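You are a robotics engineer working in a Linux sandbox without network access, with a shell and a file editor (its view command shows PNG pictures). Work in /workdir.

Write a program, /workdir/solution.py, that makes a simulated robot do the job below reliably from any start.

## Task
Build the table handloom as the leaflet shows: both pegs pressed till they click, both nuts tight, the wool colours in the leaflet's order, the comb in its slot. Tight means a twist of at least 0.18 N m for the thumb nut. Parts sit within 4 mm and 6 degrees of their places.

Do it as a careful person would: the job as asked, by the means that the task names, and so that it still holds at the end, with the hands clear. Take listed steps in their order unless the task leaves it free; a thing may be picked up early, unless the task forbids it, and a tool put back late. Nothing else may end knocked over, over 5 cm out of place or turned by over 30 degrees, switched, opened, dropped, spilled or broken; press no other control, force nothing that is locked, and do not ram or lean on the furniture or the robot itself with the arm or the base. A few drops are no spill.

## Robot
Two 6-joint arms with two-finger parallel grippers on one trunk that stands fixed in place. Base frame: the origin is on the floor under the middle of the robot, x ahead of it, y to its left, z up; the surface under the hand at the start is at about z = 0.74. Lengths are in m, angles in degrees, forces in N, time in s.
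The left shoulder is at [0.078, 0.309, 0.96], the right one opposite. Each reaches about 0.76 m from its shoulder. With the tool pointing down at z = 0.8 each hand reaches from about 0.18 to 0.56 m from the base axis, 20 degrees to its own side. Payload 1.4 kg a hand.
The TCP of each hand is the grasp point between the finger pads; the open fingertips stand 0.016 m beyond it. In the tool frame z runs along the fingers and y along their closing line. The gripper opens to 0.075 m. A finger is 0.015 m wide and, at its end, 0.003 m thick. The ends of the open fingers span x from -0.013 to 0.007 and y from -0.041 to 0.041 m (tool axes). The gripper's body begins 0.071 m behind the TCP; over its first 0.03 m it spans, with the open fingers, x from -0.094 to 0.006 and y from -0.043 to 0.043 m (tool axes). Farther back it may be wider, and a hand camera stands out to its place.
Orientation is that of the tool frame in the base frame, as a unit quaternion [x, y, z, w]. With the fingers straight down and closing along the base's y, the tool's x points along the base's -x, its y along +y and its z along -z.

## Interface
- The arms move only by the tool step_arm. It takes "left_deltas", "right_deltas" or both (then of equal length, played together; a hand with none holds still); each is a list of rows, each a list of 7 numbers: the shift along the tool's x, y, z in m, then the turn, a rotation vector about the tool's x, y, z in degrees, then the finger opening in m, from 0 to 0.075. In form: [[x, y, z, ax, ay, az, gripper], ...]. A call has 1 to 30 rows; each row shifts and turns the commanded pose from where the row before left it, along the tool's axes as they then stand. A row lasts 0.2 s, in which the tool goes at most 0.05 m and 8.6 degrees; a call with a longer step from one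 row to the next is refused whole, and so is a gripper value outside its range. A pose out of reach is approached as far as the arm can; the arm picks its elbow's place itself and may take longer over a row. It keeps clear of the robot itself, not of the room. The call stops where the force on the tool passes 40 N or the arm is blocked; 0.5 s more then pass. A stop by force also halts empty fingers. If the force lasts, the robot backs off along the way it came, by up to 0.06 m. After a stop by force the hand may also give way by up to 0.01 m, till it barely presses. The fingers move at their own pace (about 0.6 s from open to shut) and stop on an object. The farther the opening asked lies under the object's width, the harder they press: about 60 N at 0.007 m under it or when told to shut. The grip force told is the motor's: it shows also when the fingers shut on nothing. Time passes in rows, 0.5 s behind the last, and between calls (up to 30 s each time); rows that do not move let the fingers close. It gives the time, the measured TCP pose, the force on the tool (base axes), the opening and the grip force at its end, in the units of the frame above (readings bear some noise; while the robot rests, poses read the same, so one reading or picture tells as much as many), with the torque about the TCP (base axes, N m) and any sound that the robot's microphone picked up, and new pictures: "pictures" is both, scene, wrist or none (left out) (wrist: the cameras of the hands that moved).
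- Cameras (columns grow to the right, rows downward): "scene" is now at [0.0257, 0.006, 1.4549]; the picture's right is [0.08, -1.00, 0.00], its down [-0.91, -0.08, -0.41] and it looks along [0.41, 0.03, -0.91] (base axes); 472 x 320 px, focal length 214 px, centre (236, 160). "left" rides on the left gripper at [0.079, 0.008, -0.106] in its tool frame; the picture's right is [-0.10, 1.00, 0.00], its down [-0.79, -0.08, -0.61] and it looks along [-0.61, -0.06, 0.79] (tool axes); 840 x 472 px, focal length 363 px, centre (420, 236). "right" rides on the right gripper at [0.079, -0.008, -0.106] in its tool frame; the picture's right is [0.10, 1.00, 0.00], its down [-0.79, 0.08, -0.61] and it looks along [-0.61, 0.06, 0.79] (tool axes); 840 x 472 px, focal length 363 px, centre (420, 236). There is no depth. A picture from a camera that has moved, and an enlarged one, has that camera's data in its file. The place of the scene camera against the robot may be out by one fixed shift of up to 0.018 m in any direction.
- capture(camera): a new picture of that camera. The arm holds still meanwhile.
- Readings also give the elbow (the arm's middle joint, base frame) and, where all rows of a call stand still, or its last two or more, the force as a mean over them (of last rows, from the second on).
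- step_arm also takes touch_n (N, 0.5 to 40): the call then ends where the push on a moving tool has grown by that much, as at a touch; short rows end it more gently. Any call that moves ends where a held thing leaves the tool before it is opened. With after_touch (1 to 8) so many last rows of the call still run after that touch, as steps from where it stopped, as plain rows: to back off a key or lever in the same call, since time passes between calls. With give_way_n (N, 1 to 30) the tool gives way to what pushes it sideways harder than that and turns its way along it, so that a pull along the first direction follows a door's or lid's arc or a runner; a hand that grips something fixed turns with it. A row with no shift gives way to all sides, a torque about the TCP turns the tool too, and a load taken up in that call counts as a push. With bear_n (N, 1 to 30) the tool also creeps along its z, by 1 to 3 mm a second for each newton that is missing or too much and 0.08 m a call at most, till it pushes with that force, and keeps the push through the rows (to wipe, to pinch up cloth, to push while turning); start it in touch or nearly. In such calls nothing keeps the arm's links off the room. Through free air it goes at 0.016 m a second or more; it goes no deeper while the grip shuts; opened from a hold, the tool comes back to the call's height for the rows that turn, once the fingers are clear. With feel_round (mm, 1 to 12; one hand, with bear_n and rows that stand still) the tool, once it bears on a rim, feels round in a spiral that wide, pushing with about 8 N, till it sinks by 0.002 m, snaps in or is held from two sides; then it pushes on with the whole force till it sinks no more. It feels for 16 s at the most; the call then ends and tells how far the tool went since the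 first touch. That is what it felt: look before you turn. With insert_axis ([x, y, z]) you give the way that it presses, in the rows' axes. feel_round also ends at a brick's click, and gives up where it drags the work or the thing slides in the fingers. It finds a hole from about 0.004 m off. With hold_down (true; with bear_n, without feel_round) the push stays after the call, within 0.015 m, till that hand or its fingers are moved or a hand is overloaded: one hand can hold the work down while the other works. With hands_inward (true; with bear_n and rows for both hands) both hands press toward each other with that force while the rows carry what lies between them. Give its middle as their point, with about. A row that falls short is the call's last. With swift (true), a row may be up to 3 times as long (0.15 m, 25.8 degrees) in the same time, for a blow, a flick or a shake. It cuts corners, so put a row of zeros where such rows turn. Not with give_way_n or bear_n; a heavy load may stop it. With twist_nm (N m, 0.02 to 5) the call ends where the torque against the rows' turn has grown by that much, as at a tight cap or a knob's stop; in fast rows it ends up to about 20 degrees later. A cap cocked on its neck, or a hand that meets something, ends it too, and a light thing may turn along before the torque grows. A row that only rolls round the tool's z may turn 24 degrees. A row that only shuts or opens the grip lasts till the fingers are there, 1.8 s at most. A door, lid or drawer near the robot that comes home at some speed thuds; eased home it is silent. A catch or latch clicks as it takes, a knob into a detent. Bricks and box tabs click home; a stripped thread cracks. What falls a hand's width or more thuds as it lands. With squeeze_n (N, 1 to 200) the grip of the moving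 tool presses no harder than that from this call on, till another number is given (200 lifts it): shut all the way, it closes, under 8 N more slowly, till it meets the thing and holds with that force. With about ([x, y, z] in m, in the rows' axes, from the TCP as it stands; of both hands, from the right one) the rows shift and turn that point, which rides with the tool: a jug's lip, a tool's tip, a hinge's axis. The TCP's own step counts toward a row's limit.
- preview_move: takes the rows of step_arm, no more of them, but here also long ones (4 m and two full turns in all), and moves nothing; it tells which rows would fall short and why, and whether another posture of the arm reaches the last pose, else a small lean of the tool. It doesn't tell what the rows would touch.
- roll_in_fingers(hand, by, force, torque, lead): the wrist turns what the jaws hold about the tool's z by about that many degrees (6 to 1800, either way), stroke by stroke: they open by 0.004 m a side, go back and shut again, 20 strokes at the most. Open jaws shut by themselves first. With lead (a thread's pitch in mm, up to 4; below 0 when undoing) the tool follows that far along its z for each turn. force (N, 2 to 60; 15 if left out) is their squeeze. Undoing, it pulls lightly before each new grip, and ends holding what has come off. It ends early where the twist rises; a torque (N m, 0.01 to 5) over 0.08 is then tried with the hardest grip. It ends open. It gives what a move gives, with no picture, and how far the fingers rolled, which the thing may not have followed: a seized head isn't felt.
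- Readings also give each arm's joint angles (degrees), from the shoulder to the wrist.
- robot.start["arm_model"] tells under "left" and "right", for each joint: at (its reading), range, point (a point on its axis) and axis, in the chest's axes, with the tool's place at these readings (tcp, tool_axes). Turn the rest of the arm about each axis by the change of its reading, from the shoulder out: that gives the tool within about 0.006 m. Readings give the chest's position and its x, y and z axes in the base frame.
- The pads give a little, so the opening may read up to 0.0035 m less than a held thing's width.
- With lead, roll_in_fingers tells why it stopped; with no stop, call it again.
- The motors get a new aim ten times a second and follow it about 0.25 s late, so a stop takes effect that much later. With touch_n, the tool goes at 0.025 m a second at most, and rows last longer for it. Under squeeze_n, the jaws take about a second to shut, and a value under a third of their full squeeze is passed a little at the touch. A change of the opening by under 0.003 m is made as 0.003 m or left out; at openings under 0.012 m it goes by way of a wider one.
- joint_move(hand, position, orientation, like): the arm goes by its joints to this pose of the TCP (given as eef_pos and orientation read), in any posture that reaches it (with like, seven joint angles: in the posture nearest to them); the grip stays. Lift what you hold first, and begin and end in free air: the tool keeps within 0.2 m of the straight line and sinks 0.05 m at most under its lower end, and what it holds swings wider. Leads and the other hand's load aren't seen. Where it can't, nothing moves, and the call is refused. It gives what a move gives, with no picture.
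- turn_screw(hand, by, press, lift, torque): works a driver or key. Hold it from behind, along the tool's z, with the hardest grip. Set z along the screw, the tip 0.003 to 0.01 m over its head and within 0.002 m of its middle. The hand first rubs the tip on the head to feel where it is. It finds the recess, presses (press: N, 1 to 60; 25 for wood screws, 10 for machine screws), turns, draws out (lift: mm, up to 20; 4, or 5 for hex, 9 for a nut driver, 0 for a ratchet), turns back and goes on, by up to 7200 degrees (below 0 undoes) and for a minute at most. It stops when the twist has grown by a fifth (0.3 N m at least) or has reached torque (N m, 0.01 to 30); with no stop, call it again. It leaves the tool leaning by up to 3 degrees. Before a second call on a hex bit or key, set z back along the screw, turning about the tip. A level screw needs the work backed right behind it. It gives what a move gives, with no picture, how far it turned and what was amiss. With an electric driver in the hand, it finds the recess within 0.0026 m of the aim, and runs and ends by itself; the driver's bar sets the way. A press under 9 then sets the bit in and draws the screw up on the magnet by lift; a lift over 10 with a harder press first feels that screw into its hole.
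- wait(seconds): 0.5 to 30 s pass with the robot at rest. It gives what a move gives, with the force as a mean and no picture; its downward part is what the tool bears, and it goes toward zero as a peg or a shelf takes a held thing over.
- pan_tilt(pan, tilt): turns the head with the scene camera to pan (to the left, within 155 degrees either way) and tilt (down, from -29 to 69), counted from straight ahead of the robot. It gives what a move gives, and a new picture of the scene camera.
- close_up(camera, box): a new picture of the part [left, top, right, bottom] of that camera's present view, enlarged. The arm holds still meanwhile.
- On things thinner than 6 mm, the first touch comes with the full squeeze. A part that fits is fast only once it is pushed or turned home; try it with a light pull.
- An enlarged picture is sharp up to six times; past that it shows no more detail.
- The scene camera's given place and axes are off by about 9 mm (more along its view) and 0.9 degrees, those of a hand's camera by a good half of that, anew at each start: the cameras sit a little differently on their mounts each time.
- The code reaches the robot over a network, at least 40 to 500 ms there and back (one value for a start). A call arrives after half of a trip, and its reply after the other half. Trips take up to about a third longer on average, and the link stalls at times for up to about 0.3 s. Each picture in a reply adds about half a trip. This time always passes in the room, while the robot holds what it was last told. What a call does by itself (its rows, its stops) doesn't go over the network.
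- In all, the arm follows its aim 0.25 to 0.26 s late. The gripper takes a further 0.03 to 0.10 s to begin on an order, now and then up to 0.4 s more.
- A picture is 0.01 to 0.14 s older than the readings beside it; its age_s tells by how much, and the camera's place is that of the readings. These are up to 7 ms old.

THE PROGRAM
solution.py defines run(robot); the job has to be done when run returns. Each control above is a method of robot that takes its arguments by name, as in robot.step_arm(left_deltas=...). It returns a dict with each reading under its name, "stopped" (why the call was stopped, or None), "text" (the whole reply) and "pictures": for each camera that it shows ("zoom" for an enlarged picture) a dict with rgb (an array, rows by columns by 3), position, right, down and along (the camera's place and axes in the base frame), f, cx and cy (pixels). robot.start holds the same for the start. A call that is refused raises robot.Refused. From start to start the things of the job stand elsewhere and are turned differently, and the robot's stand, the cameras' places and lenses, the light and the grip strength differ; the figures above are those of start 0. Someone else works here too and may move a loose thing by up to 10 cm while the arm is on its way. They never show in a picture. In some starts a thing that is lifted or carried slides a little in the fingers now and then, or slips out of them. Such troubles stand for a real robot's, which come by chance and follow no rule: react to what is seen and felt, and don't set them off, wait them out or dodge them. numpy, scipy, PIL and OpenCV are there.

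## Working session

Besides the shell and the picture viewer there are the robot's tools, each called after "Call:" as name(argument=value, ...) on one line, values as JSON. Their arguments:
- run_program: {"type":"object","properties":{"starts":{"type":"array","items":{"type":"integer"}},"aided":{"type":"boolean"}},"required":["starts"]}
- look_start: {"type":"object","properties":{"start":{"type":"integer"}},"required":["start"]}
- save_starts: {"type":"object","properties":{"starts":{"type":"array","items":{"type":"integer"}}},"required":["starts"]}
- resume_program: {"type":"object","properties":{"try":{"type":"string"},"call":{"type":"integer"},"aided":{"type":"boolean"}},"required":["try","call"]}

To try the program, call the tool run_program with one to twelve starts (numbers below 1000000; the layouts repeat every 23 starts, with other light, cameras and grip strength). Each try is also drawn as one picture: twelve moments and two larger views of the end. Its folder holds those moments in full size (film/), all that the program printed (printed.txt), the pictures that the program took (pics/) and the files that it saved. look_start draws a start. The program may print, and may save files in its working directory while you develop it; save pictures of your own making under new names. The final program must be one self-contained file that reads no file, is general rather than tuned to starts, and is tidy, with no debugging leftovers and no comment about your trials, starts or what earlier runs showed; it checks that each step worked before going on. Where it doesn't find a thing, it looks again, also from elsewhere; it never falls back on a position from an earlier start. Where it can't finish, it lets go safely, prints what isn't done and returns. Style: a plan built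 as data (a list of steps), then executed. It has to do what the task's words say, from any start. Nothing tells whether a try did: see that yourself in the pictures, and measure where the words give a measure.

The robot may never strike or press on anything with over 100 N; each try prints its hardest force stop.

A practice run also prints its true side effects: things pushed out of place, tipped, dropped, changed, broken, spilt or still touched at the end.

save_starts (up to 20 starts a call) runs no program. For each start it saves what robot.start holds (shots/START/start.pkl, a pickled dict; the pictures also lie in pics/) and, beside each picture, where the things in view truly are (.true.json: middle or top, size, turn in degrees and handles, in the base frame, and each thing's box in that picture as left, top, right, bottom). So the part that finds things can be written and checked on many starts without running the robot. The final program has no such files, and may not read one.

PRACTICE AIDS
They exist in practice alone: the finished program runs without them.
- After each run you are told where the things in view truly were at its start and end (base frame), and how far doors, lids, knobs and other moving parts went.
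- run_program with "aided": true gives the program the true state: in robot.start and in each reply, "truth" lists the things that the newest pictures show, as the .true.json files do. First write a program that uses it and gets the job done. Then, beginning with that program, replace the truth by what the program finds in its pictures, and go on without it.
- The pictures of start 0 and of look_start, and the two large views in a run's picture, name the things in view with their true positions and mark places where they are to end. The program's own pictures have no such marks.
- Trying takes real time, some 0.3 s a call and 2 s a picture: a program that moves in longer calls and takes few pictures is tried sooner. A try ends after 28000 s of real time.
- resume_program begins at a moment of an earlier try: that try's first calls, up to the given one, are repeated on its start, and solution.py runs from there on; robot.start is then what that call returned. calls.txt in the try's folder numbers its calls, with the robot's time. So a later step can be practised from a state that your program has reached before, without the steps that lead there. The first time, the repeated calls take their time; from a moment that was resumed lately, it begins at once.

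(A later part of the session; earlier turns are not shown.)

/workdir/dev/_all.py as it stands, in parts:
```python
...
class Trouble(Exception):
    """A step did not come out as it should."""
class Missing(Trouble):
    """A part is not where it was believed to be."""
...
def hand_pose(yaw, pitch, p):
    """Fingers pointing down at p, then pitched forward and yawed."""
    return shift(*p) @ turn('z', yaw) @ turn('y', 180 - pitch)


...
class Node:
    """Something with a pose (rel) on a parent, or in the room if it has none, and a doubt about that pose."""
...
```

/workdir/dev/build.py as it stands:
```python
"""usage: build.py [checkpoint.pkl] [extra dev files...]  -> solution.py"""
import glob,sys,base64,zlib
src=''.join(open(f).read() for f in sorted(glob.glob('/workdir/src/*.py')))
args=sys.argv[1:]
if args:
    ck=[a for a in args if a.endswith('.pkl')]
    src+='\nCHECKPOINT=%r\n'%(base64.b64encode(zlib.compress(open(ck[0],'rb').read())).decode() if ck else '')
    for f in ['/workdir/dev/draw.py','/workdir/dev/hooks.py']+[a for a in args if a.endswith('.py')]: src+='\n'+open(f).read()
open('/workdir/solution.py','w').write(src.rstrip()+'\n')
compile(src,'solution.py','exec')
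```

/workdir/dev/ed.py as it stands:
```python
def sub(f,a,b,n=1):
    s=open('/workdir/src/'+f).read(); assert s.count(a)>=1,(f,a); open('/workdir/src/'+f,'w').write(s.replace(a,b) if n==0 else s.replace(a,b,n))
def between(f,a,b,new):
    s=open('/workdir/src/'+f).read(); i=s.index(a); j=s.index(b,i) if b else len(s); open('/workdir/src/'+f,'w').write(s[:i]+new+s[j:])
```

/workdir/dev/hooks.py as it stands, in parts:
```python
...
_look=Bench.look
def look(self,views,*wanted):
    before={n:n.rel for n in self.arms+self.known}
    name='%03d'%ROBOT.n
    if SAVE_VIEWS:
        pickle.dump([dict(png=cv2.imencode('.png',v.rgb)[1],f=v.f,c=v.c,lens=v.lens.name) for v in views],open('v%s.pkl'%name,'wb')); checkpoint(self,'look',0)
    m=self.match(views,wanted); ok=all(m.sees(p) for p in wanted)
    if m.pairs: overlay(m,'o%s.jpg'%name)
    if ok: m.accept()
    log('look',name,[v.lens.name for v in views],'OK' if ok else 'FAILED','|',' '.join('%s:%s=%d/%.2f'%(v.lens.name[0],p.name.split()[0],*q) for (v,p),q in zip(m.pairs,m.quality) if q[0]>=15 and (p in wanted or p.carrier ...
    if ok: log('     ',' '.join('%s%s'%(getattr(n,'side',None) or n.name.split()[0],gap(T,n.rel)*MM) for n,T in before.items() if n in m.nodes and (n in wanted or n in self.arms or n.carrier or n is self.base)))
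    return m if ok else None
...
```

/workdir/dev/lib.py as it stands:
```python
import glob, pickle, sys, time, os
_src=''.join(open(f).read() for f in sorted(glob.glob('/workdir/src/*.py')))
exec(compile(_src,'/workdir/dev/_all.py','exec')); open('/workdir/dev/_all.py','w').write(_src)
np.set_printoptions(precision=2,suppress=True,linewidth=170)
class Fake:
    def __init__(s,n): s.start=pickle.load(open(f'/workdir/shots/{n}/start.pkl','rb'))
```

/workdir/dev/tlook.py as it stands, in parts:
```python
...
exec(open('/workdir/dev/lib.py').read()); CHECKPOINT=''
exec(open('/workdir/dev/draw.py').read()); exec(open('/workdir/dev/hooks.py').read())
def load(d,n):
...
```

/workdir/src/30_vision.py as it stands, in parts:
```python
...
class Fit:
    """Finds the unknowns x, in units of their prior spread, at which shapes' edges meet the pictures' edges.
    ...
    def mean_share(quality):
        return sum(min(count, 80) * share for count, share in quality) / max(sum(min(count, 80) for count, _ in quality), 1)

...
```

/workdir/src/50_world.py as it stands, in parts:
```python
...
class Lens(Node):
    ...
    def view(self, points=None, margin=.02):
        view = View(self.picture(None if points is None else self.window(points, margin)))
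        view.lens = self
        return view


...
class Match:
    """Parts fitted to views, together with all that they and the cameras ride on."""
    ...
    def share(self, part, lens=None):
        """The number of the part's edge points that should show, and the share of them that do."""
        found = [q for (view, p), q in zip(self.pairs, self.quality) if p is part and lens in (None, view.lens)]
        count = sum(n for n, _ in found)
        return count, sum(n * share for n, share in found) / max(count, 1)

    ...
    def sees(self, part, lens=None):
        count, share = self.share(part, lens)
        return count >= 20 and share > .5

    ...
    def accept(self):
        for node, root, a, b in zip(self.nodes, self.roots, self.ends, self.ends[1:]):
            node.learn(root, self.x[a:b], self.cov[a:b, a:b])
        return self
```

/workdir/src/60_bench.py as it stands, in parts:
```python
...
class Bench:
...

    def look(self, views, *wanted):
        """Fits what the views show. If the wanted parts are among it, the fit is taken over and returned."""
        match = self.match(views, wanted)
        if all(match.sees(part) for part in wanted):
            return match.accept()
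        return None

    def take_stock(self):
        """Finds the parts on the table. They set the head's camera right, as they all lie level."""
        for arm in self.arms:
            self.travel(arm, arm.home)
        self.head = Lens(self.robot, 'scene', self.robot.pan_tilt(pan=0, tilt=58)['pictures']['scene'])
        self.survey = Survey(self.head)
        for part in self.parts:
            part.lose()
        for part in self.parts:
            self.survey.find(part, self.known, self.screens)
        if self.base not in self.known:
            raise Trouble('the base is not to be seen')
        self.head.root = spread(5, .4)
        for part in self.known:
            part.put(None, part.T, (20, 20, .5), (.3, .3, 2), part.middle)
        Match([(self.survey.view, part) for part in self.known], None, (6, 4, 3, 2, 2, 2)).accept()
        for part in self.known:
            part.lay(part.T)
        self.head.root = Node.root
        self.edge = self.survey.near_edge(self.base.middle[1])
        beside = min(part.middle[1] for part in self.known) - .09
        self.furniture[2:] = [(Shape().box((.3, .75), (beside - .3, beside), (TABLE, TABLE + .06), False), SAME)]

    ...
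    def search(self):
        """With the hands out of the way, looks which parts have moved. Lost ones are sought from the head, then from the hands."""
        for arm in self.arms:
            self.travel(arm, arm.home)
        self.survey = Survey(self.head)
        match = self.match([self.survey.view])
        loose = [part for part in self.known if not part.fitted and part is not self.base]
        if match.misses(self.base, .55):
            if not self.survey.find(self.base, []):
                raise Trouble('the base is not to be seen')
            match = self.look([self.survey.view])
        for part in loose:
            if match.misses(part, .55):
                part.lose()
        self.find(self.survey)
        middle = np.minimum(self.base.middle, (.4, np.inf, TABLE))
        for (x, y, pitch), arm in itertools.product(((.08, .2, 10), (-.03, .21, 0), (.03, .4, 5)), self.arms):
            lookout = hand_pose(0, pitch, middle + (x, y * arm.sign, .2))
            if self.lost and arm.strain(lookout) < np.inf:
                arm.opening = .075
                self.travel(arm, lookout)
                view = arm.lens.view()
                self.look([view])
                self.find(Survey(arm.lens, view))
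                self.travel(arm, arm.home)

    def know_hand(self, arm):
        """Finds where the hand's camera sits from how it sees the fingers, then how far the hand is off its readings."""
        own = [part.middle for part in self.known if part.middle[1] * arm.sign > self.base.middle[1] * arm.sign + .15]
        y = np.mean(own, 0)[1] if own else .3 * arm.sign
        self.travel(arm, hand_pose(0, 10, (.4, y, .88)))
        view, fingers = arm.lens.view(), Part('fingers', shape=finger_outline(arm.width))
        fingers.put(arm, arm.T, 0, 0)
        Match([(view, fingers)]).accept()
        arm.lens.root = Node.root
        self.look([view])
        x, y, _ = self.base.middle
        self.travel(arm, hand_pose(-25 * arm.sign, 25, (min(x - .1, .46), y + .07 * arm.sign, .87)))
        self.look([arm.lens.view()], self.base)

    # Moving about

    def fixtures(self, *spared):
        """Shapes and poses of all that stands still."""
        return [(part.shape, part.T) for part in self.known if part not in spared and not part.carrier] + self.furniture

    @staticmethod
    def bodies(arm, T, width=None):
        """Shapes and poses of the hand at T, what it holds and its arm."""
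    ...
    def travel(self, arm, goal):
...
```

```bash
cd /workdir && cat src/40_arm.py src/50_world.py
```

```text
# ---------------------------------------------------------------- arms

def spin(axis, a):
    """Rotation matrices about one axis for an array of angles."""
    K, a = skew(np.eye(3)[axis]), np.asarray(a)[..., None, None]
    return np.eye(3) + np.sin(a) * K + (1 - np.cos(a)) * (K @ K)


def run_rows(robot, **arguments):
    """A call of step_arm in which a row that falls short counts as a stop."""
    reply = robot.step_arm(**arguments)
    short = re.search('out of reach.*', reply['text'])
    return dict(reply, stopped=reply['stopped'] or short and short[0])


class Kinematics:
    """An arm's angles: swing, shoulder, elbow, wrist pitch, wrist yaw and roll."""

    AHEAD = np.array([[0, 0, 1], [0, 1, 0], [-1, 0, 0.]])   # the tool's axes with the hand level and pointing ahead

    def __init__(self, model, chest):
        point, axis = np.array(model['point']) + chest, np.array(model['axis'])
        tcp, tool = np.array(model['tcp']) + chest, np.array(model['tool_axes'])
        self.root = np.r_[point[0, :2], point[1, 2]]
        self.lead = norm(point[1] - self.root)
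        self.upper, self.fore = norm(point[3] - point[1]), norm(point[4] - point[3])
        self.crook = np.radians(model['at'][3] - angle(point[3] - point[1], point[4] - point[3]))
        self.neck = norm(np.cross(point[5] - point[4], axis[5]))
        self.wrist = np.array([(point[6] - tcp) @ tool[0], 0, (point[5] - tcp) @ tool[2]])
        self.limits = np.radians(np.array(model['range'])[[0, 1, 3, 4, 5, 6]])
        self.limits[0] = np.sort(self.limits[0] * axis[0, 2])
        self.limits[4] -= np.pi / 2

    def angles(self, T):
        """The angles for a stack of poses; not a number where a pose is out of reach."""
        T = np.asarray(T)
        W = T[..., :3, :3] @ self.wrist + T[..., :3, 3] - self.root
        swing = np.arctan2(W[..., 1], W[..., 0])
        R = spin(2, -swing) @ T[..., :3, :3] @ self.AHEAD.T
        dip, yaw = np.arctan2(-R[..., 2, 0], R[..., 0, 0]), np.arcsin(np.clip(R[..., 1, 0], -1, 1))
        roll = np.arctan2(-R[..., 1, 2], R[..., 1, 1])
        out = np.hypot(W[..., 0], W[..., 1]) - self.lead - self.neck * np.cos(dip)
        high = W[..., 2] + self.neck * np.sin(dip)
        c = (out ** 2 + high ** 2 - self.upper ** 2 - self.fore ** 2) / (2 * self.upper * self.fore)
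        bend = np.arccos(np.where(np.abs(c) < 1, c, np.nan))
        shoulder = np.arctan2(out, high) - np.arctan2(self.fore * np.sin(bend), self.upper + self.fore * c)
        elbow = bend + self.crook
        return np.stack([swing, shoulder, elbow, dip + np.pi / 2 - shoulder - elbow, yaw, roll], -1)

    def chain(self, q):
        """The tool's pose, and a point on and the direction of each joint's axis."""
        S = rot(UP * q[0])
        ahead, side = S[:, 0], S[:, 1]
        lean = lambda a: ahead * np.sin(a) + UP * np.cos(a)
        dip = q[1] + q[2] + q[3] - np.pi / 2
        shoulder = self.root + self.lead * ahead
        elbow = shoulder + self.upper * lean(q[1])
        neck = elbow + self.fore * lean(q[1] + q[2] - self.crook)
        wrist = neck + self.neck * lean(dip + np.pi / 2)
        R = S @ rot((0, dip, 0)) @ rot((0, 0, q[4])) @ rot((q[5], 0, 0)) @ self.AHEAD
        points = np.array([self.root, shoulder, elbow, neck, wrist, wrist])
        return pose(R, wrist - R @ self.wrist), points, np.array([UP, side, side, side, lean(dip), R[:, 2]])

    def strain(self, T):
        """How awkward poses are: nought well inside the joints' ranges, endless outside them."""
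        q = self.angles(T)
        room = np.degrees(np.minimum(q - self.limits[:, 0], self.limits[:, 1] - q))
        room[..., 2] = np.minimum(room[..., 2], np.degrees(q[..., 2] - self.crook) - 20)
        cost = (np.clip(1 - room / (30, 25, 35, 16, 35, 25), 0, None) ** 2).sum(-1)
        return np.where((room > 4).all(-1), cost, np.inf)


class Arm(Node):
    """One arm: its moves, and a running estimate of how far its hand truly is from its readings."""

    # spreads of the joints' offsets, of a shift and turn of the whole arm, and of the part that changes as it moves
    SPREAD = np.r_[np.radians([1, 1.2, 1.5, 2.5, 2.5, 2.5]), [.016] * 3, np.radians([1] * 3), [.0035] * 3, np.radians([.7] * 3)]
    STIFFNESS = np.array([70, 60, 60, 10, 10, 10])   # of the joints, in N m for each radian
    LIMB = Shape().box((-.04, .04), (-.04, .04), (-.13, .13), False)
    JOINT = Shape().box((-.04, .04), (-.04, .04), (-.04, .04), False)
    WRIST = Shape().box((-.04, .04), (-.04, .04), (-.04, .04), False).box((-.055, .02), (-.035, .035), (.04, .115), False)

    def __init__(self, robot, side):
        self.robot, self.side, self.sign = robot, side, 1 if side == 'left' else -1
        self.kin = Kinematics(robot.start['arm_model'][side], np.array(robot.start['chest position']))
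        self.bias, self.cov = np.zeros(18), np.diag(self.SPREAD ** 2)
        self.read, self.shapes = None, {}
        self.held, self.grasped = None, 0.   # the part in the fingers, and their opening when they had shut on it
        self.exit = []                       # the poses to back out through, should the work in hand fail
        self.note(robot.start)
        self.opening, self.aim = min(self.width, .075), self.read
        self.lens = Lens(robot, side, robot.start['pictures'][side], self)
        self.home = hand_pose(0, 0, (.19, self.sign * .53, .97))

    # What the arm knows of itself

    def note(self, reply):
        if self.side + '_eef_pos' not in reply:
            return
        read = pose(Rotation.from_quat(reply[self.side + '_orientation']).as_matrix(), reply[self.side + '_eef_pos'])
        if self.read is not None:
            keep = self.kept(read)
            fade = np.r_[np.ones(12), np.full(6, keep)]
            self.bias = self.bias * fade
            self.cov = self.cov * np.outer(fade, fade) + np.diag((1 - fade ** 2) * self.SPREAD ** 2)
        self.read, self.width = read, reply[self.side + '_gripper_width']
        self.force, self.torque = (np.array(reply[self.side + key]) for key in ('_ft_force', '_torque'))

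    def kept(self, read):
        e = gap(self.read, read)
        return np.exp(-norm(e[:3]) / .15 - norm(e[3:]) / 1.)

    def basis(self, read):
        """How the hand's error at these readings follows from the bias."""
        q = self.kin.angles(read)
        _, points, axes = self.kin.chain(np.nan_to_num(q, nan=.5))
        joints = np.vstack([np.cross(axes, read[:3, 3] - points).T, axes.T])
        whole = np.eye(6)
        whole[:3, 3:] = -skew(read[:3, 3] - (.45, 0, .85))
        return np.hstack([joints, whole, np.eye(6)])

    @property
    def rel(self):
        """Where the hand is believed to be."""
        return nudge(self.read, self.basis(self.read) @ self.bias)

    @property
    def holding(self):
        return self.width > min(self.grasped - .004, .012)

    def reading_for(self, T):
        read = T
        for _ in range(2):
            read = nudge(T, -self.basis(read) @ (self.bias * np.r_[np.ones(12), np.full(6, self.kept(read))]))
        return read

    def doubt(self):
        """A square root of the covariance of the hand's pose."""
        B = self.basis(self.read)
        return np.linalg.cholesky(B @ self.cov @ B.T + np.diag([.0012 ** 2] * 3 + [.003 ** 2] * 3))

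    def learn(self, root, x, cov):
        """Takes in that the hand was seen off by root @ x, with that covariance of x."""
        B = self.basis(self.read)
        self.cov[12:, 12:] += np.diag([.0012 ** 2] * 3 + [.003 ** 2] * 3)
        prior = root @ root.T
        gain = self.cov @ B.T @ np.linalg.inv(prior)
        self.bias = self.bias + gain @ root @ x
        self.cov = self.cov - gain @ (prior - root @ cov @ root.T) @ gain.T

    def strain(self, T):
        """How awkward true poses of the hand are."""
        error = self.basis(self.read) @ (self.bias * np.r_[np.ones(12), np.zeros(6)])
        read = np.array(T)
        read[..., :3, :3] = rot(-error[3:]) @ read[..., :3, :3]
        read[..., :3, 3] -= error[:3]
        return self.kin.strain(read)

    def gripper(self, width=None, camera=True):
        key = round(self.width if width is None else width, 3), camera
        if key not in self.shapes:
            self.shapes[key] = gripper_shape(*key)
        return self.shapes[key]

    def limbs(self, T):
        """Boxes round the upper arm, the forearm and the wrist."""
        q = self.kin.angles(T)
        if np.isnan(q).any():
            return []
        _, p, axes = self.kin.chain(q)
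        out = []
        for a, b in ((p[1], p[2]), (p[2], p[3])):
            z = unit(b - a)
            out.append((self.LIMB, pose(np.c_[np.cross(axes[1], z), axes[1], z], (a + b) / 2)))
        R = np.c_[np.cross(axes[3], axes[4]), axes[3], axes[4]]
        return out + [(self.JOINT, pose(R, p[3])), (self.WRIST, pose(R, p[4]))]

    # Moves

    def row(self, A, B):
        D = inv(A) @ B
        return [float(v) for v in (*D[:3, 3], *np.degrees(rotvec(D[:3, :3])), self.opening)]

    def barred(self, poses):
        """The readings that the robot would fall short of on its way through these true poses."""
        reads = [self.reading_for(T) for T in poses[::len(poses) // -30][::-1]]
        reply = self.robot.preview_move(**{self.side + '_deltas': list(map(self.row, [self.aim] + reads, reads))})
        short = re.search(r'fall short: row (\d+)', reply['text'])
        return [reads[int(short[1]) - 1]] if short else []

    def rows(self, reads, step=.035, degrees=7.):
        """The rows that take the command through these readings."""
        out = []
        for target in reads:
            for T in between(self.aim, target, step, degrees):
                out.append(self.row(self.aim, T))
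                self.aim = T
        return out

    def still(self, count=1):
        return [[0.] * 6 + [float(self.opening)]] * count

    def send(self, rows, free=False, **options):
        for i in range(0, len(rows), 30):
            reply = run_rows(self.robot, **{self.side + '_deltas': rows[i:i + 30]}, **options)
            if reply['stopped']:
                break
        self.after(reply, free)
        return reply

    def after(self, reply, free=False):
        """Takes in a reply. The aim is where the hand would rest if nothing touched it."""
        self.note(reply)
        e = gap(self.aim, self.read)
        self.aim = self.read if reply['stopped'] else nudge(self.aim, e * (.6 if norm(e[:3]) < .004 else .9) * free)

    def follow(self, poses, step=.035, degrees=7., free=True, **options):
        """Moves the hand through these true poses."""
        return self.send(self.rows([self.reading_for(T) for T in poses], step, degrees), free, **options)

    def settle(self, T, within=.001, tries=4, point=SAME):
        """Brings the hand to T, making up for what it trails behind its command. What counts is a point that it carries."""
        for _ in range(tries):
            reply = self.follow([T], .012, 3.)
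            e = gap(self.T @ point, T @ point)
            if reply['stopped'] or norm(e[:2]) < within and abs(e[2]) < 2.5 * within:
                break
        return reply

    def pressing(self, T, point, force):
        """The command with which the hand, held at T by what it touches, presses at that point with that force and no twist."""
        read = self.reading_for(T)
        q = self.kin.angles(read)
        rest, points, axes = self.kin.chain(q)
        pushed = self.kin.chain(q + np.cross(axes, point - T[:3, 3] + read[:3, 3] - points) @ force / self.STIFFNESS)[0]
        return read if np.isnan(q).any() else nudge(read, gap(rest, pushed))

    def press(self, T, point, forces, step=.008):
        """Presses with a force, or with several in turn."""
        return self.send(self.rows([self.pressing(T, point, force) for force in np.reshape(forces, (-1, 3))], step, 2.) + self.still(2))

    def grip(self, opening, **options):
        self.opening = opening
        return self.send(self.still(3), **options)


# ---------------------------------------------------------------- cameras and parts

class Lens(Node):
    """A camera, on an arm or on the head."""

    def __init__(self, robot, name, picture, arm=None):
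        self.robot, self.name, self.parent, self.frame = robot, name, arm, View(picture)
        self.rel = inv(arm.read) @ self.frame.T if arm else self.frame.T
        self.root = np.kron(np.eye(2), self.rel[:3, :3]) @ (spread((3, 3.5, 6), .3) if arm else spread((12, 12, 22), .9))

    def learn(self, root, x, cov):
        super().learn(root, x, cov)
        self.root = root @ np.linalg.cholesky(cov)

    def window(self, points, margin):
        """The box of the picture round these points, or None if that is nearly all of it."""
        uv, size = self.frame.pixel(apply(inv(self.T), points)), self.frame.size
        depth = max(apply(inv(self.T), points)[:, 2].min(), .05)
        share = max(((np.ptp(uv, axis=0) + 2 * margin * self.frame.f / depth) / size).max(), 1 / (3 if self.parent else 6))
        corner = np.clip((uv.min(0) + uv.max(0) - size * share) / 2, 0, size * (1 - share))
        return [float(v) for v in (*corner, *(corner + size * share))] if share < .8 else None

    def shows(self, view, part):
        P = apply(inv(self.T), part.points)
        return (view.inside(view.pixel(P), -20) & (P[:, 2] > .02) & (P[:, 2] < (.45 if self.parent else 2))).any()

    def picture(self, box=None):
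        if box is None:
            return self.robot.capture(camera=self.name)['pictures'][self.name]
        return self.robot.close_up(camera=self.name, box=box)['pictures']['zoom']

    def view(self, points=None, margin=.02):
        view = View(self.picture(None if points is None else self.window(points, margin)))
        view.lens = self
        return view


class Part(Node):
    def __init__(self, kind, colour=None, shape=None):
        self.kind, self.colour, self.shape, self.fitted = kind, colour or kind, shape or SHAPES[kind], False
        self.name = f'{colour} {kind}' if colour else kind
        self.leeway = None   # how far it may have moved unseen, as a spread
        self.failed = []     # the grips that have not worked on it

    def put(self, parent, T, mm, degrees, pivot=None):
        """Notes that the part is at T, on this parent; the spreads count along the parent's axes."""
        self.parent, self.rel = parent, T if parent is None else inv(parent.T) @ T
        self.root = spread(mm, degrees, self.rel[:3, 3] - (self.rel[:3, 3] if pivot is None else pivot))
        self.leeway = 3 * self.root

    def lay(self, T, mm=2., degrees=1.5, tilt=.2):
        self.put(None, T, (mm, mm, mm / 2), (tilt, tilt, degrees), apply(T, self.shape.middle))
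        self.leeway = np.c_[spread((12, 12, 0), (0, 0, 4), T[:3, 3] - self.middle), self.lengthwise(.035)]

    def lengthwise(self, size):
        """A spread along a rod or the rail: a shift that way hardly shows, except at the ends."""
        return np.r_[self.rel[:3, 1] * size * (self.kind in ('beam', 'heddle', 'rail')), 0, 0, 0]

    def lose(self):
        self.parent, self.rel, self.fitted = None, None, False

    @property
    def carrier(self):
        first = self.line()[0]
        return first if isinstance(first, Arm) else None

    @property
    def middle(self):
        return apply(self.T, self.shape.middle)

    @property
    def points(self):
        return apply(self.T, self.shape.skin)


class Match:
    """Parts fitted to views, together with all that they and the cameras ride on."""

    def __init__(self, pairs, screens=None, reaches=None, wide=True):
        self.pairs = pairs
        self.nodes = list(dict.fromkeys(n for view, part in self.pairs for n in view.lens.line() + part.line()))
        self.roots = [node.doubt() for node in self.nodes]
        self.ends = np.cumsum([0] + [root.shape[1] for root in self.roots])
        self.rels, self.screens = [node.rel for node in self.nodes], screens
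        self.x, self.cov, self.quality = np.zeros(self.ends[-1]), np.eye(self.ends[-1]), []
        if self.pairs:
            sights = [(view, part.shape, part.carrier) for view, part in self.pairs]
            self.fit = Fit(sights, self.place, self.ends[-1], screens and self.blockers)
            self.x, self.cov, self.quality = self.fit.refine(self.x, reaches) if reaches else self.fit.solve(wide)

    def poses(self, x):
        out = {None: np.eye(4)}
        for node, rel, root, a, b in zip(self.nodes, self.rels, self.roots, self.ends, self.ends[1:]):
            out[node] = out[node.parent] @ (nudge(rel, root @ x[a:b]) if x[a:b].any() else rel)
        return out

    def place(self, x):
        poses = self.poses(x)
        back = {view.lens: inv(poses[view.lens]) for view, _ in self.pairs}
        return [back[view.lens] @ poses[part] for view, part in self.pairs]

    def blockers(self, x):
        poses, lists = self.poses(x), {}
        for lens in {view.lens for view, _ in self.pairs}:
            back = inv(poses[lens])
            lists[lens] = [(node, (shape, back @ (poses[node] if node in poses else node.T) @ T, margin))
                           for node, shape, T, margin in self.screens(lens)]
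        return [[entry for node, entry in lists[view.lens] if node is not part] for view, part in self.pairs]

    def share(self, part, lens=None):
        """The number of the part's edge points that should show, and the share of them that do."""
        found = [q for (view, p), q in zip(self.pairs, self.quality) if p is part and lens in (None, view.lens)]
        count = sum(n for n, _ in found)
        return count, sum(n * share for n, share in found) / max(count, 1)

    def doubts(self, part):
        return any(p is part and count >= 20 and share < .82 for (_, p), (count, share) in zip(self.pairs, self.quality))

    def sees(self, part, lens=None):
        count, share = self.share(part, lens)
        return count >= 20 and share > .5

    def misses(self, part, below, lens=None):
        count, share = self.share(part, lens)
        return count >= 40 and share < below

    def seek(self, part):
        """Tries whether the part suits the pictures better a little way off. If so, it is noted there."""
        poses, rng = self.poses(self.x), np.random.default_rng(0)
        sights = [(view, inv(poses[view.lens]) @ poses[part.parent], P, D) for (view, p), (P, D, _) in
                  zip(self.pairs, self.fit.edges(self.x, -30)) if p is part and len(P) > 10]
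        rel, root = inv(poses[part.parent]) @ poses[part], part.leeway
        if not sights:
            return False

        def scores(draws, blur):
            e = draws @ root.T
            R = Rotation.from_rotvec(e[:, 3:]).as_matrix() @ rel[:3, :3]
            total = -.006 * (draws ** 2).sum(1)
            for view, T, P, D in sights:
                some = slice(None, None, len(P) // 100 + 1)
                C = (T[:3, :3] @ R @ P[some].T).transpose(0, 2, 1) + apply(T, rel[:3, 3] + e[:, :3])[:, None]
                normal = image_normals(apply(T @ rel, P[some]), D[some] @ (T @ rel)[:3, :3].T)
                total = total + view.edge_scores(view.pixel(C), normal, blur).mean(1)
            return total

        draws = rng.normal(size=(2500, root.shape[1]))
        for blur, scatter in ((3., .15), (1.5, .05)):
            best = draws[np.argsort(-scores(draws, blur))[:25]]
            draws = np.repeat(best, 30, 0) + rng.normal(size=(750, root.shape[1])) * scatter
        draws[0] = 0
        final = scores(draws, 1.5)
        better = final.max() > 1.06 * final[0] + .01
        if better:
            part.rel = nudge(rel, root @ draws[final.argmax()])
        return better

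    def accept(self):
        for node, root, a, b in zip(self.nodes, self.roots, self.ends, self.ends[1:]):
            node.learn(root, self.x[a:b], self.cov[a:b, a:b])
        return self
```

```bash
cd /workdir && for d in runs/03[4-9]_start* runs/040_start*; do awk '/STEP 1 /{f=1} /STEP 2 /{f=0} f && /\] look/' $d/log.txt | cut -c1-170 | sed "s|^|$(basename $d) |" ; done | awk '{print}' | grep -o 'base=[0-9]*/[0-9.]*' | sed 's/.*\///' | sort -n | head -20 | tr '\n' ' '; echo; cat dev/tfirst.py; cat dev/ed.py; cat lg
```

```text
0.05 0.13 0.32 0.32 0.36 0.38 0.41 0.41 0.41 0.47 0.50 0.54 0.56 0.56 0.61 0.62 0.64 0.65 0.67 0.69 
import sys; args=sys.argv[1:]; sys.argv=['x']
exec(open('/workdir/dev/tlook.py').read().replace("__name__=='__main__'","False"))
def merit(m):
    w=np.array([min(n,80) for n,_ in m.quality])+1e-9; return w@[s for _,s in m.quality]/w.sum()
_st=Fit.starts
for d in args:
    nums=sorted(int(re.findall(r'v(\d+).pkl',f)[0]) for f in glob.glob(d+'/v*.pkl'))[:4]
    s=d[5:]+' '
    for n in (nums[0],nums[2]):
        b,views=load(d,n)
        Fit.starts=lambda self,c,dr: _st(self,c,dr) if not dr else []
        m0=b.match(views); Fit.starts=_st
        t=time.time(); m=b.match(views); arm=views[0].lens.parent
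        s+=' | %.2f -> %.2f base %.2f %.1fs %s'%(merit(m0),merit(m),m.share(b.base)[1],time.time()-t,np.round(gap(arm.T,m.poses(m.x)[arm])*MM,0))
    print(s,flush=True)
def sub(f,a,b,n=1):
    s=open('/workdir/src/'+f).read(); assert s.count(a)>=1,(f,a); open('/workdir/src/'+f,'w').write(s.replace(a,b) if n==0 else s.replace(a,b,n))
def between(f,a,b,new):
    s=open('/workdir/src/'+f).read(); i=s.index(a); j=s.index(b,i) if b else len(s); open('/workdir/src/'+f,'w').write(s[:i]+new+s[j:])
#!/bin/bash
# usage: lg run [from-call] [to-call]
awk -v a=${2:-0} -v b=${3:-99999} '{ if (match($0,/^\[[0-9]+\]/)) n=substr($0,2,RLENGTH-2)+0; if (n>=a && n<=b) print }' runs/$1*/log.txt | grep -vE '^\[[0-9]+\] +(left|right|base|upright|peg|nut|rail|beam|heddle|comb|red|blue|cream|green|yellow|black)\[' | grep -v squeeze_n | cut -c1-${W:-220}awk: fatal: cannot open file `runs/038_start27/log.txt' for reading: No such file or directory
```

```bash
cd /workdir && cat > /tmp/ed1.py <<'EOF'
exec(open('/workdir/dev/ed.py').read())
sub('50_world.py','''    def doubts(self, part):''','''    @property
    def merit(self):
        return Fit.mean_share(self.quality)

    def doubts(self, part):''')
between('60_bench.py','    def look(self, views','    def take_stock','''    def look(self, views, *wanted, least=.5):
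        """Fits what the views show. If the fit is sound and the wanted parts are among it, it is taken over and returned."""
        match = self.match(views, wanted)
        if match.merit > least and all(match.sees(part) for part in wanted):
            return match.accept()
        return None

''')
sub('60_bench.py','''            match = self.look([self.survey.view])
        for part in loose''','''            match = self.match([self.survey.view]).accept()
        for part in loose''')
between('60_bench.py','        Match([(view, fingers)]).accept()','    # Moving about','''        match = Match([(view, fingers)])
        if match.merit < .75:
            raise Trouble(f'the {arm.side} camera does not make out its fingers')
        match.accept()
        arm.lens.root = Node.root
        self.look([view], least=.7)
        x, y, _ = self.base.middle
        for z in (.87, .91, .95):
            self.travel(arm, hand_pose(-25 * arm.sign, 25, (min(x - .1, .46), y + .07 * arm.sign, z)))
            if self.look([arm.lens.view()], self.base, least=.7):
                return
        raise Missing(self.base)

''')
s=open('/workdir/dev/hooks.py').read()
s=s.replace('def look(self,views,*wanted):','def look(self,views,*wanted,least=.5):').replace('ok=all(m.sees(p) for p in wanted)','ok=m.merit>least and all(m.sees(p) for p in wanted)').replace("'OK' if ok else 'FAILED','|'","'OK' if ok else 'FAILED','%.2f'%m.merit,'|'")
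open('/workdir/dev/hooks.py','w').write(s)
EOF
python /tmp/ed1.py && cat dev/tlook.py && cat > dev/tmerit.py <<'EOF'
import sys; args=sys.argv[1:]; sys.argv=['x']
exec(open('/workdir/dev/tlook.py').read().replace("__name__=='__main__'","False"))
for d in args:
    nums=sorted(int(re.findall(r'v(\d+).pkl',f)[0]) for f in glob.glob(d+'/v*.pkl'))[:4]
    s=d[5:]+' '
    for n in nums:
        b,views=load(d,n)
        m=b.match(views); s+=' | %.2f base %.2f'%(m.merit,m.share(b.base)[1])
    print(s,flush=True)
EOF
(python dev/tmerit.py runs/034_start* runs/036_start* > /tmp/m1.txt 2>&1 & python dev/tmerit.py runs/039_start* runs/040_start* > /tmp/m2.txt 2>&1; wait); cat /tmp/m1.txt /tmp/m2.txt
```

```text
"""replays saved looks: tlook.py run_dir [numbers]"""
exec(open('/workdir/dev/lib.py').read()); CHECKPOINT=''
exec(open('/workdir/dev/draw.py').read()); exec(open('/workdir/dev/hooks.py').read())
def load(d,n):
    n,b=Unpk(open(glob.glob(f'{d}/ck_{n:03d}_look.pkl')[0],'rb')).load()
    lenses={l.name:l for l in [a.lens for a in b.arms]+[b.head]}
    views=[]
    for e in pickle.load(open(f'{d}/v{n:03d}.pkl','rb')):
        v=View.__new__(View); v.rgb=e['rgb'] if 'rgb' in e else cv2.imdecode(e['png'],1); v.f,v.c,v.lens=e['f'],e['c'],lenses[e['lens']]; v.size=np.array(v.rgb.shape[1::-1]); v.cache={}; views.append(v)
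    for p in b.known:
        if not hasattr(p,'leeway'): p.lay(p.T)
    return b,views
if __name__=='__main__':
  d=sys.argv[1]
  for n in list(map(int,sys.argv[2:])) or sorted(int(f[-7:-4]) for f in glob.glob(d+'/v???.pkl')):
    b,views=load(d,n); t=time.time(); before={p:p.rel for p in b.known}
    m=b.match(views); overlay(m,f'v/o{n:03d}.jpg')
    print(n,'%.1fs'%(time.time()-t),' '.join('%s:%s=%d/%.2f'%(v.lens.name[0],p.name.split()[0],*q) for (v,p),q in zip(m.pairs,m.quality) if q[0]>=15),'|',[(p.name,gap(T,p.rel)*MM) for p,T in before.items() if T is not p.rel])
def ck(f):
    n,b=Unpk(open(glob.glob(f)[0],'rb')).load(); b.grips={kind: Grips.at(p) for kind,p in PINCHES.items()}; return b
def why(b,arm,T,lim=.025):
    ob=b.obstacles(arm); names=[p.name for p in b.known if not p.carrier]+['trunk','leaflet']+['other%d'%i for i in range(9)]
    for j,(shape,U) in enumerate(b.bodies(arm,T)):
        print('   body',j,'height %.3f'%(apply(U,shape.skin)[:,2].min()-TABLE),[(names[i],float(round(clearance(shape,U,*e),3))) for i,e in enumerate(ob.entries) if clearance(shape,U,*e)<lim])
034_start10  | 0.94 base 0.90 | 0.92 base 0.93 | 0.89 base 0.86 | 0.92 base 0.89
034_start29  | 0.91 base 0.89 | 0.90 base 0.90 | 0.90 base 0.81 | 0.94 base 0.90
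034_start3  | 0.90 base 0.81 | 0.86 base 0.89 | 0.90 base 0.86 | 0.94 base 0.89
034_start4  | 0.92 base 0.88 | 0.86 base 0.89 | 0.88 base 0.85 | 0.91 base 0.90
034_start8  | 0.85 base 0.48 | 0.90 base 0.95 | 0.89 base 0.80 | 0.91 base 0.90
034_start9  | 0.87 base 0.69 | 0.80 base 0.90 | 0.89 base 0.82 | 0.86 base 0.88
036_start23  | 0.88 base 0.82 | 0.88 base 0.90 | 0.87 base 0.50 | 0.94 base 0.91
036_start24  | 0.94 base 0.92 | 0.90 base 0.97 | 0.88 base 0.91 | 0.87 base 0.91
036_start25  | 0.91 base 0.84 | 0.87 base 0.90 | 0.83 base 0.88 | 0.77 base 0.92
036_start26  | 0.90 base 0.81 | 0.88 base 0.90 | 0.84 base 0.86 | 0.88 base 0.90
036_start27  | 0.93 base 0.93 | 0.92 base 0.89 | 0.90 base 0.84 | 0.92 base 0.90
036_start28  | 0.92 base 0.83 | 0.86 base 0.88 | 0.81 base 0.88 | 0.87 base 0.91
036_start30  | 0.93 base 0.85 | 0.91 base 0.92 | 0.88 base 0.82 | 0.87 base 0.90
036_start31  | 0.89 base 0.93 | 0.86 base 0.94 | 0.87 base 0.81 | 0.88 base 0.89
036_start32  | 0.77 base 0.75 | 0.84 base 0.92 | 0.90 base 0.82 | 0.84 base 0.91
036_start33  | 0.93 base 0.91 | 0.94 base 0.95 | 0.89 base 0.88 | 0.93 base 0.90
036_start34  | 0.94 base 0.91 | 0.93 base 0.93 | 0.84 base 0.86 | 0.84 base 0.87
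036_start6  | 0.90 base 0.91 | 0.94 base 0.90 | 0.89 base 0.81 | 0.88 base 0.90
039_start24  | 0.94 base 0.92 | 0.91 base 0.99 | 0.89 base 0.92 | 0.92 base 0.91
039_start26  | 0.91 base 0.84 | 0.88 base 0.90 | 0.84 base 0.85 | 0.89 base 0.90
039_start27  | 0.93 base 0.91 | 0.92 base 0.89 | 0.89 base 0.83 | 0.93 base 0.90
039_start32  | 0.81 base 0.89 | 0.83 base 0.91 | 0.89 base 0.81 | 0.89 base 0.89
039_start34  | 0.89 base 0.70 | 0.95 base 0.92 | 0.84 base 0.88 | 0.85 base 0.88
039_start46  | 0.90 base 0.81 | 0.91 base 0.90 | 0.90 base 0.83 | 0.90 base 0.92
040_start48  | 0.89 base 0.84 | 0.87 base 0.91 | 0.92 base 0.86 | 0.76 base 0.91
040_start49  | 0.91 base 0.81 | 0.84 base 0.89 | 0.85 base 0.84 | 0.89 base 0.89
040_start51  | 0.92 base 0.80 | 0.93 base 0.89 | 0.84 base 0.88 | 0.86 base 0.90
040_start53  | 0.87 base 0.83 | 0.87 base 0.91 | 0.92 base 0.85 | 0.88 base 0.91
040_start55  | 0.87 base 0.90 | 0.44 base 0.32 | 0.90 base 0.54 | 0.86 base 0.54
040_start57  | 0.87 base 0.88 | 0.90 base 0.92 | 0.83 base 0.34 | 0.86 base 0.87
```

```bash
cd /workdir && (timeout 500 python dev/dry.py 0 2>&1 | tail -8) ; python dev/build.py dev/full.py && python -m pyflakes solution.py 2>/dev/null | head
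```

```text
                  ~~~~~~^^^^^^^^^^^
  File "/workdir/dev/dry.py", line 46, in <lambda>
    Survey.__init__=lambda s,lens,picture=None:_S(s,lens,stitch(r.d['tiles']))
                                               ~~^^^^^^^^^^^^^^^^^^^^^^^^^^^^^
  File "/workdir/dev/_all.py", line 1053, in __init__
    self.view.lens = lens
    ^^^^^^^^^^^^^^
AttributeError: 'dict' object has no attribute 'lens' and no __dict__ for setting new attributes
```

```bash
cd /workdir && cat dev/dry.py && cat src/55_survey.py
```

```text
"""kinematic dry run of the whole plan on saved surveys"""
exec(open('/workdir/dev/lib.py').read())
import traceback
class Dry:
    class Refused(Exception): pass
    def __init__(s,n):
        s.start=pickle.load(open(f'/workdir/shots/{n}/start.pkl','rb')); s.d=pickle.load(open(f'/workdir/runs/009_start{n}/survey.pkl','rb'))
        s.T={k:pose(Rotation.from_quat(s.start[k+'_orientation']).as_matrix(),s.start[k+'_eef_pos']) for k in('left','right')}
        s.w=dict(left=.075,right=.075); s.floor=dict(left=0.02,right=0.02); s.rows=0; s.bad=0
    def reply(s):
        r=dict(stopped=None,text='heard: snap')
        for k in s.T: r.update({k+'_eef_pos':s.T[k][:3,3],k+'_orientation':Rotation.from_matrix(s.T[k][:3,:3]).as_quat(),k+'_gripper_width':s.w[k],k+'_ft_force':[0,0,0],k+'_torque':[0,0,0]})
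        return r
    def step_arm(s,**kw):
        assert len({len(v) for k,v in kw.items() if 'deltas' in k})==1
        for k in s.T:
            rows=kw.get(k+'_deltas',[]); assert len(rows)<=30
            for row in rows:
                assert norm(row[:3])<=.05 and norm(row[3:6])<=8.6 and 0<=row[6]<=.075,row
                s.T[k]=s.T[k]@pose(rot(np.radians(row[3:6])),row[:3]); s.w[k]=row[6] or s.floor[k]; s.rows+=1
                kin=s.b.arms[k=='right'].kin; q=kin.angles(s.T[k])
                if np.isnan(q).any() or (q<kin.limits[:,0]).any() or (q>kin.limits[:,1]).any(): s.bad+=1
        return s.reply()
    def preview_move(s,**kw):
        assert all(len(v)<=30 for v in kw.values()); return dict(text='every row is in reach')
    def pan_tilt(s,**kw): return dict(pictures=dict(scene=s.d['full']))
class M:
    def share(s,p,l=None): return 100,1.
    def misses(s,*a): return False
_S=Survey.__init__
KINDS=dict(stand_upright='upright',press_peg='peg',lay_rail='rail',set_nut='nut',set_bobbin='bobbin',slot_comb='comb')
def fall(b,step,notes,rng):
    b.fell=None; kind=step[1] if step[0]=='hang_rod' else KINDS.get(step[0])
    if not kind: return
    part=b.loose(kind,step[1] if kind=='bobbin' else None); rests=RESTS[kind][1]
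    for _ in range(300):
        i=rng.integers(len(rests)) if kind not in SMALL else rng.integers(1,len(rests))
        spot=part.middle+(b.base.middle-part.middle)*rng.uniform(0,1)+rng.normal(size=3)*.04
        L=apply(inv(b.base.T),spot); spot[2]=TABLE+(DECK if abs(L[0])<.078 and abs(L[1])<.132 else 0)+.0005
        R=rests[i][0]; x,y,_=apply(R,part.shape.middle)
        T=shift(*spot)@turn('z',rng.uniform(0,360))@shift(-x,-y,-apply(R,part.shape.skin)[:,2].min())@R
        if spot[0]>b.edge+.02 and Obstacles(b.fixtures(part)).clearance([(part.shape,T)])>0:
            b.fell=part,part.T; part.lay(T); notes.append('[%d %d,%d%s]'%(i,*apply(inv(b.base.T),spot)[:2]*1000,'D'*int(spot[2]>TABLE+.01))); return
def dry(n,seed=None):
    r=Dry(n); cache=f'/workdir/dev/dry{n}.pkl'
    Survey.__init__=lambda s,lens,picture=None:_S(s,lens,stitch(r.d['tiles']))
    b=r.b=Builder(r,KIT); Lens.view=lambda *a:None; b.look=lambda *a:M()
    if os.path.exists(cache):
        find=Survey.find; known=pickle.load(open(cache,'rb'))
        Survey.find=lambda s,part,*a:part.lay(known[b.parts.index(part)]); b.take_stock(); Survey.find=find
    else:
        b.take_stock(); pickle.dump([p.T for p in b.parts],open(cache,'wb'))
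    for arm in b.arms: arm.opening=.075
    for p in b.parts: p.T0=p.T
    pinch=b.pinch
    def p2(arm,part,grip,force=60):
        r.floor[arm.side]=grip.widths[0]-.001; pinch(arm,part,grip,force); notes.append('%s%d'%(arm.side[0],angle(arm.T[:3,2],-UP)))
    b.pinch=p2
    Arm.pressing=lambda s,T,p,f:s.reading_for(T)
    watch=b.watch
    def w2(arm,focus,eye,coming):
        notes.append('@%d'%angle(coming[-1][:3,2],-UP)); watch(arm,focus,eye,coming); notes.append('w%d'%(100*norm(arm.lens.T[:3,3]-b.focus)))
    b.watch=w2
    def tighten(side):
        nut,arm=b.placed['nut',side],b.arms[side<0]; seat=b.nut_seat(side); G,stroke=b.nut_grip(arm,nut,seat); arm.opening=.041
        b.travel(b.other(arm),b.other(arm).home); b.travel(arm,shift(z=THREAD)@seat@G@shift(z=-BACK)); notes.append('%d/%d'%(angle(G[:3,2],-UP),stroke)); nut.put(b.base,seat,0,0)
    b.tighten_nut=tighten
    route=b.route
    def r2(arm,goal):
        t=time.time(); p=route(arm,goal); t=time.time()-t
        if t>3 or p is None or len(p)>70: notes.append('<%s %ds %s>'%(arm.side[0],t,p and len(p)))
        return p
    b.route=r2
    out=[]; t0=time.time(); rng=np.random.default_rng([n,seed or 0])
    for step in PLAN[2:-1]:
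        notes=[]; t=time.time(); bad=r.bad
        try:
            if seed is not None: fall(b,step,notes,rng)
            getattr(b,step[0])(*step[1:])
        except Trouble as e:
            if seed is not None and b.fell and not b.fell[0].carrier:
                out.append('\n   failed %s %s %s\n'%(step,notes,e)); b.fell[0].lay(b.fell[1]); [p.lay(p.T0) for p in b.parts if p.kind==b.fell[0].kind and not p.fitted]; getattr(b,step[0])(*step[1:]); continue
            out.append('\n   FAILED %s %s %s'%(step,notes,e)); break
        if step[0]=='draw_base': notes.append('%d,%d'%tuple(b.base.T[:2,3]*1000))
        out.append(step[0].split('_')[1][:3]+':'+' '.join(notes)+('(%ds)'%(time.time()-t) if time.time()-t>12 else '')+(' BAD%d'%(r.bad-bad) if r.bad>bad else ''))
    print(n,'%ds'%(time.time()-t0),' | '.join(out),flush=True)
    return b
if __name__=='__main__':
    for n in sys.argv[1:]: dry(*map(int,n.split(':')))
# ---------------------------------------------------------------- finding parts

# For each kind: a point inside it that shows its colour, and the ways it may lie, the usual one first
# (its turn, and after how many degrees of yaw it looks the same again).
RESTS = {
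    'base': ((0, 0, DECK), [(SAME, 360)]),
    'upright': ((0, 0, .085), [(turn('x', 90), 360), (turn('x', -90), 360), (turn('y', 90), 360), (turn('y', -90), 360)]),
    'rail': ((0, 0, .007), [(SAME, 180), (turn('y', 90), 360), (turn('y', 118), 360)]),
    'beam': ((0, 0, 0), [(SAME, 180)]),
    'heddle': ((0, 0, 0), [(SAME, 180)]),
    'comb': ((0, 0, .06), [(turn('y', 90), 360)]),
    'nut': ((0, 0, .009), [(SAME, 0), (turn('x', 180), 0), (turn('x', 90), 360)]),
    'peg': ((0, 0, .015), [(SAME, 0), (turn('x', 90), 360)]),
    'bobbin': ((0, 0, .012), [(SAME, 0), (turn('x', 90), 180)]),
}
# How long parts may lie with one end up on something.
LEANS = {
    'upright': [(turn('x', side + a), 360) for side in (90, -90) for a in (-26, -14, 14, 26)],
    'comb': [(turn('y', 90 + a), 360) for a in (-40, -22, 22, 40)],
    **{kind: [(turn('x', a), 360) for a in (11, 22, 35)] for kind in ('rail', 'beam', 'heddle')},
}
# Redness, blueness and brightness against the table cloth's (logarithms), in the light and in the shade.
WOOD, WALNUT = [(.32, -.19, .1), (.40, -.34, -.65)], [(.2, .11, .15), (.40, -.06, -.6)]
TINTS = {
    'base': WALNUT, 'rail': WALNUT, 'comb': WALNUT, 'upright': WOOD, 'beam': WOOD, 'peg': WOOD,
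    'heddle': [(.7, .08, -.6), (1.1, .05, -1.3)], 'nut': [(.35, -.62, -.1), (.5, -.95, -.6)],
    'red': [(.8, .05, -.8), (1.3, .04, -1.9)], 'blue': [(-.03, .55, -.7), (-.05, .85, -1.7)],
    'cream': [(.19, -.05, .3), (.23, -.1, -.5)], 'green': [(-.3, -.25, -.3), (-.47, -.4, -1.2)],
    'yellow': [(.33, -.65, .1), (.4, -.92, -.7)], 'black': [(.12, .08, -1.), (.3, .08, -2.5)],
}
PAINTED = {'comb': (.04, .085), 'bobbin': (0, .018)}   # the heights between which a part shows its colour


def off_colour(tint, name):
    """How far tints lie from the range that this part shows."""
    weight = np.float32([1, 1, .12])
    a, b = np.float32(TINTS[name]) * weight
    along = np.clip((tint * weight - a) @ (b - a) / ((b - a) @ (b - a)), 0, 1)
    return np.linalg.norm(tint * weight - a - along[..., None] * (b - a), axis=-1) / (1 + norm(a[:2]) + 4 * max(0, -b[2] - .15))


class Survey:
    """Searches by colour and shape in a view: the given one, or else a sharp one of the whole work area."""

    AREA = (.24, .78), (-.66, .72)

    def __init__(self, lens, view=None):
        self.view = view or View(stitch([lens.picture(box) for box in self.tiles(lens)]))
        self.view.lens = lens
        image = cv2.GaussianBlur(self.view.rgb.astype(np.float32), (0, 0), 1.2) + 2
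        green = (image[..., 1] > image[..., 0] * 1.05) & (image[..., 1] > image[..., 2])
        image = np.log(image / np.median(image[green], 0).astype(np.float32))
        self.tints = np.dstack([image[..., 0] - image[..., 1], image[..., 2] - image[..., 1], image[..., 1]])

    def tiles(self, lens):
        frame = lens.frame
        uv = frame.pixel(apply(inv(lens.T), corners(*self.AREA, (TABLE,))))
        low, high = np.maximum(uv.min(0), 0), np.minimum(uv.max(0), frame.size)
        size = frame.size * frame.f / 720
        xs, ys = (np.linspace(a, b - s, int(np.ceil((b - a) / (s - 2)))) for a, b, s in zip(low, high, size))
        return [[float(v) for v in (x, y, x + size[0], y + size[1])] for y in ys for x in xs]

    def pixel(self, P):
        return self.view.pixel(apply(inv(self.view.lens.T), P))

    def cloth(self, P):
        """At which of the points the bare table cloth shows."""
        uv = self.pixel(P)
        red, blue, light = np.moveaxis(View.sample(self.tints, uv), -1, 0)
        return (np.abs(red) < .13) & (np.abs(blue) < .13) & (light > -1.3) & self.view.inside(uv)

    def belies(self, part, T):
        """Whether a bobbin at T plainly shows other wool than this one has."""
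        sight = unit(apply(inv(T), self.view.lens.T[:3, 3]) - part.shape.middle)
        points = [rot(UP * a) @ unit(sight * (1, 1, 0)) * .011 + UP * z for a in (-.6, 0, .6) for z in (.01, .018, .026)]
        uv = self.pixel(apply(T, points))
        wool = min(WOOLS, key=lambda name: np.median(off_colour(View.sample(self.tints, uv), name)))
        return part.kind == 'bobbin' and abs(sight[2]) < .9 and self.view.inside(uv).all() and wool != part.colour

    def grid(self, step, z):
        x, y = (np.arange(a, b, step) for a, b in self.AREA)
        return np.stack(np.broadcast_arrays(x[:, None], y[None], z), -1)

    def spots(self, part, paint, step, height, others, deck):
        """Places on the table and trays, or on a deck, where the part's colour shows at that height."""
        layer = self.grid(step, TABLE + (DECK if deck else 0))
        if not deck and part.kind != 'base':
            layer[cv2.blur(self.cloth(layer).astype(np.float32), (int(.06 / step),) * 2) < .4] += UP * TRAY
        uv = self.pixel(layer + UP * height)
        fits = (View.sample(paint, uv)[..., 0] > .3) & self.view.inside(uv)
        found = layer[cv2.dilate(fits.astype(np.uint8), np.ones((3, 3))) > 0]
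        if deck:
            found = found[(np.abs(apply(inv(deck.T), found)[:, :2]) < (.08, .135)).all(1)]
        for other in others:
            back = inv(other.T)
            found = found[~other.shape.hides(apply(back, found + UP * (height + .001)), (back @ self.view.lens.T)[:3, 3], 0)]
        return found

    def candidates(self, part, paint, rest, period, spots, count):
        """Poses at which the shape's edges and colour suit the picture best."""
        view, back, shape = self.view, inv(self.view.lens.T), FROM_AFAR[part.kind]
        low, high = PAINTED.get(part.kind, (-1, 1))
        flesh = np.random.default_rng(0).uniform(shape.skin.min(0), shape.skin.max(0), (600, 3))
        flesh = flesh[(shape.distance(flesh) < -.002) & (flesh[:, 2] > low) & (flesh[:, 2] < high)][:30]
        yaws = np.arange(0, period, min(12, np.degrees(.008 / shape.radius))) if period else [0]
        cells, found = np.floor(spots[:, :2] / .15) @ (1, 100), []
        for cell in np.unique(cells):
            here = spots[cells == cell]
            C = apply(back, here).astype(np.float32)[:, None]
            for yaw in yaws:
                R = turn('z', yaw) @ rest
                seen = pose(back[:3, :3]) @ R
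                colour = View.sample(paint, view.pixel(C + apply(seen, flesh).astype(np.float32))).mean((1, 2))
                good = np.flatnonzero(colour > .25)
                if len(good):
                    P, D, W = shape.outline(apply(inv(shift(*here.mean(0)) @ R), view.lens.T[:3, 3]))
                    chosen = np.linspace(0, len(P) - 1, min(len(P), 90)).astype(int)
                    P, D, W = apply(seen, P[chosen]), D[chosen] @ seen[:3, :3].T, W[chosen]
                    normal = image_normals(C.mean(0) + P, D)
                    score = view.edge_scores(view.pixel(C[good] + P), normal, 1.8) @ W / W.sum() + .5 * colour[good]
                    found += [(score[i], here[good[i]], R) for i in np.argsort(-score)[:6]]
        kept = []
        for score, spot, R in sorted(found, key=lambda f: -f[0]):
            if len(kept) < count and all(norm(spot - s) > .009 or norm(R - Q) > .5 for _, s, Q in kept):
                kept.append((score, spot, R))
        return [(score, shift(*spot) @ R) for score, spot, R in kept]

    def guesses(self, part, others, screens, leaning=False):
        """For each way in which the part may lie among the others, or lean on them, a list of merits, poses and matches."""
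        core, rests = RESTS[part.kind]
        paint = np.exp(-(off_colour(self.tints, part.colour) / .055) ** 2).astype(np.float32)
        decks = [None] + [other for other in others if other.kind == 'base' and not leaning]
        for nth, (deck, (R, period)) in enumerate(itertools.product(decks, LEANS.get(part.kind, []) if leaning else rests)):
            x, y, z = apply(R, core)
            floor, found = apply(R, part.shape.skin)[:, 2].min(), []
            spots = self.spots(part, paint, .003 if period else .002, z - floor, others, deck)
            for score, T in self.candidates(part, paint, shift(-x, -y, -floor) @ R, period, spots, 6):
                trial = Part(part.kind, shape=FROM_AFAR[part.kind])
                trial.put(None, T, (20, 20, 1.5 + 4 * leaning), (.4 + 5 * leaning, .4 + 5 * leaning, 4), apply(T, core))
                match = Match([(self.view, trial)], screens, (12, 9, 6, 4, 2, 2) if part.kind == 'base' else (6, 4, 3, 2))
                count, share = match.share(trial)
                T = match.poses(match.x)[trial]
                room = min([.03] + [clearance(part.shape, T, other.shape, other.T) for other in others])
                if count > 25 and (abs(room) < .015 if leaning else room > -.004):
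                    found.append((share + .5 * (score - .8) - .1 * (nth > 0 or leaning), T, match))
            yield sorted(found, key=lambda f: -f[0])

    def find(self, part, others, screens=None):
        """Looks for the part as it usually lies, and tells whether it was found."""
        for merit, T, match in next(self.guesses(part, others, screens))[:1]:
            if merit > .6:
                match.accept()
                part.lay(T)
                return True
        return False

    def near_edge(self, y):
        """How far ahead the table begins, about that far to the left."""
        grid = self.grid(.005, TABLE)
        grid = grid[:, np.abs(grid[0, :, 1] - y) < .15]
        return grid[np.argmax(self.cloth(grid).mean(1) > .4), 0, 0]
```

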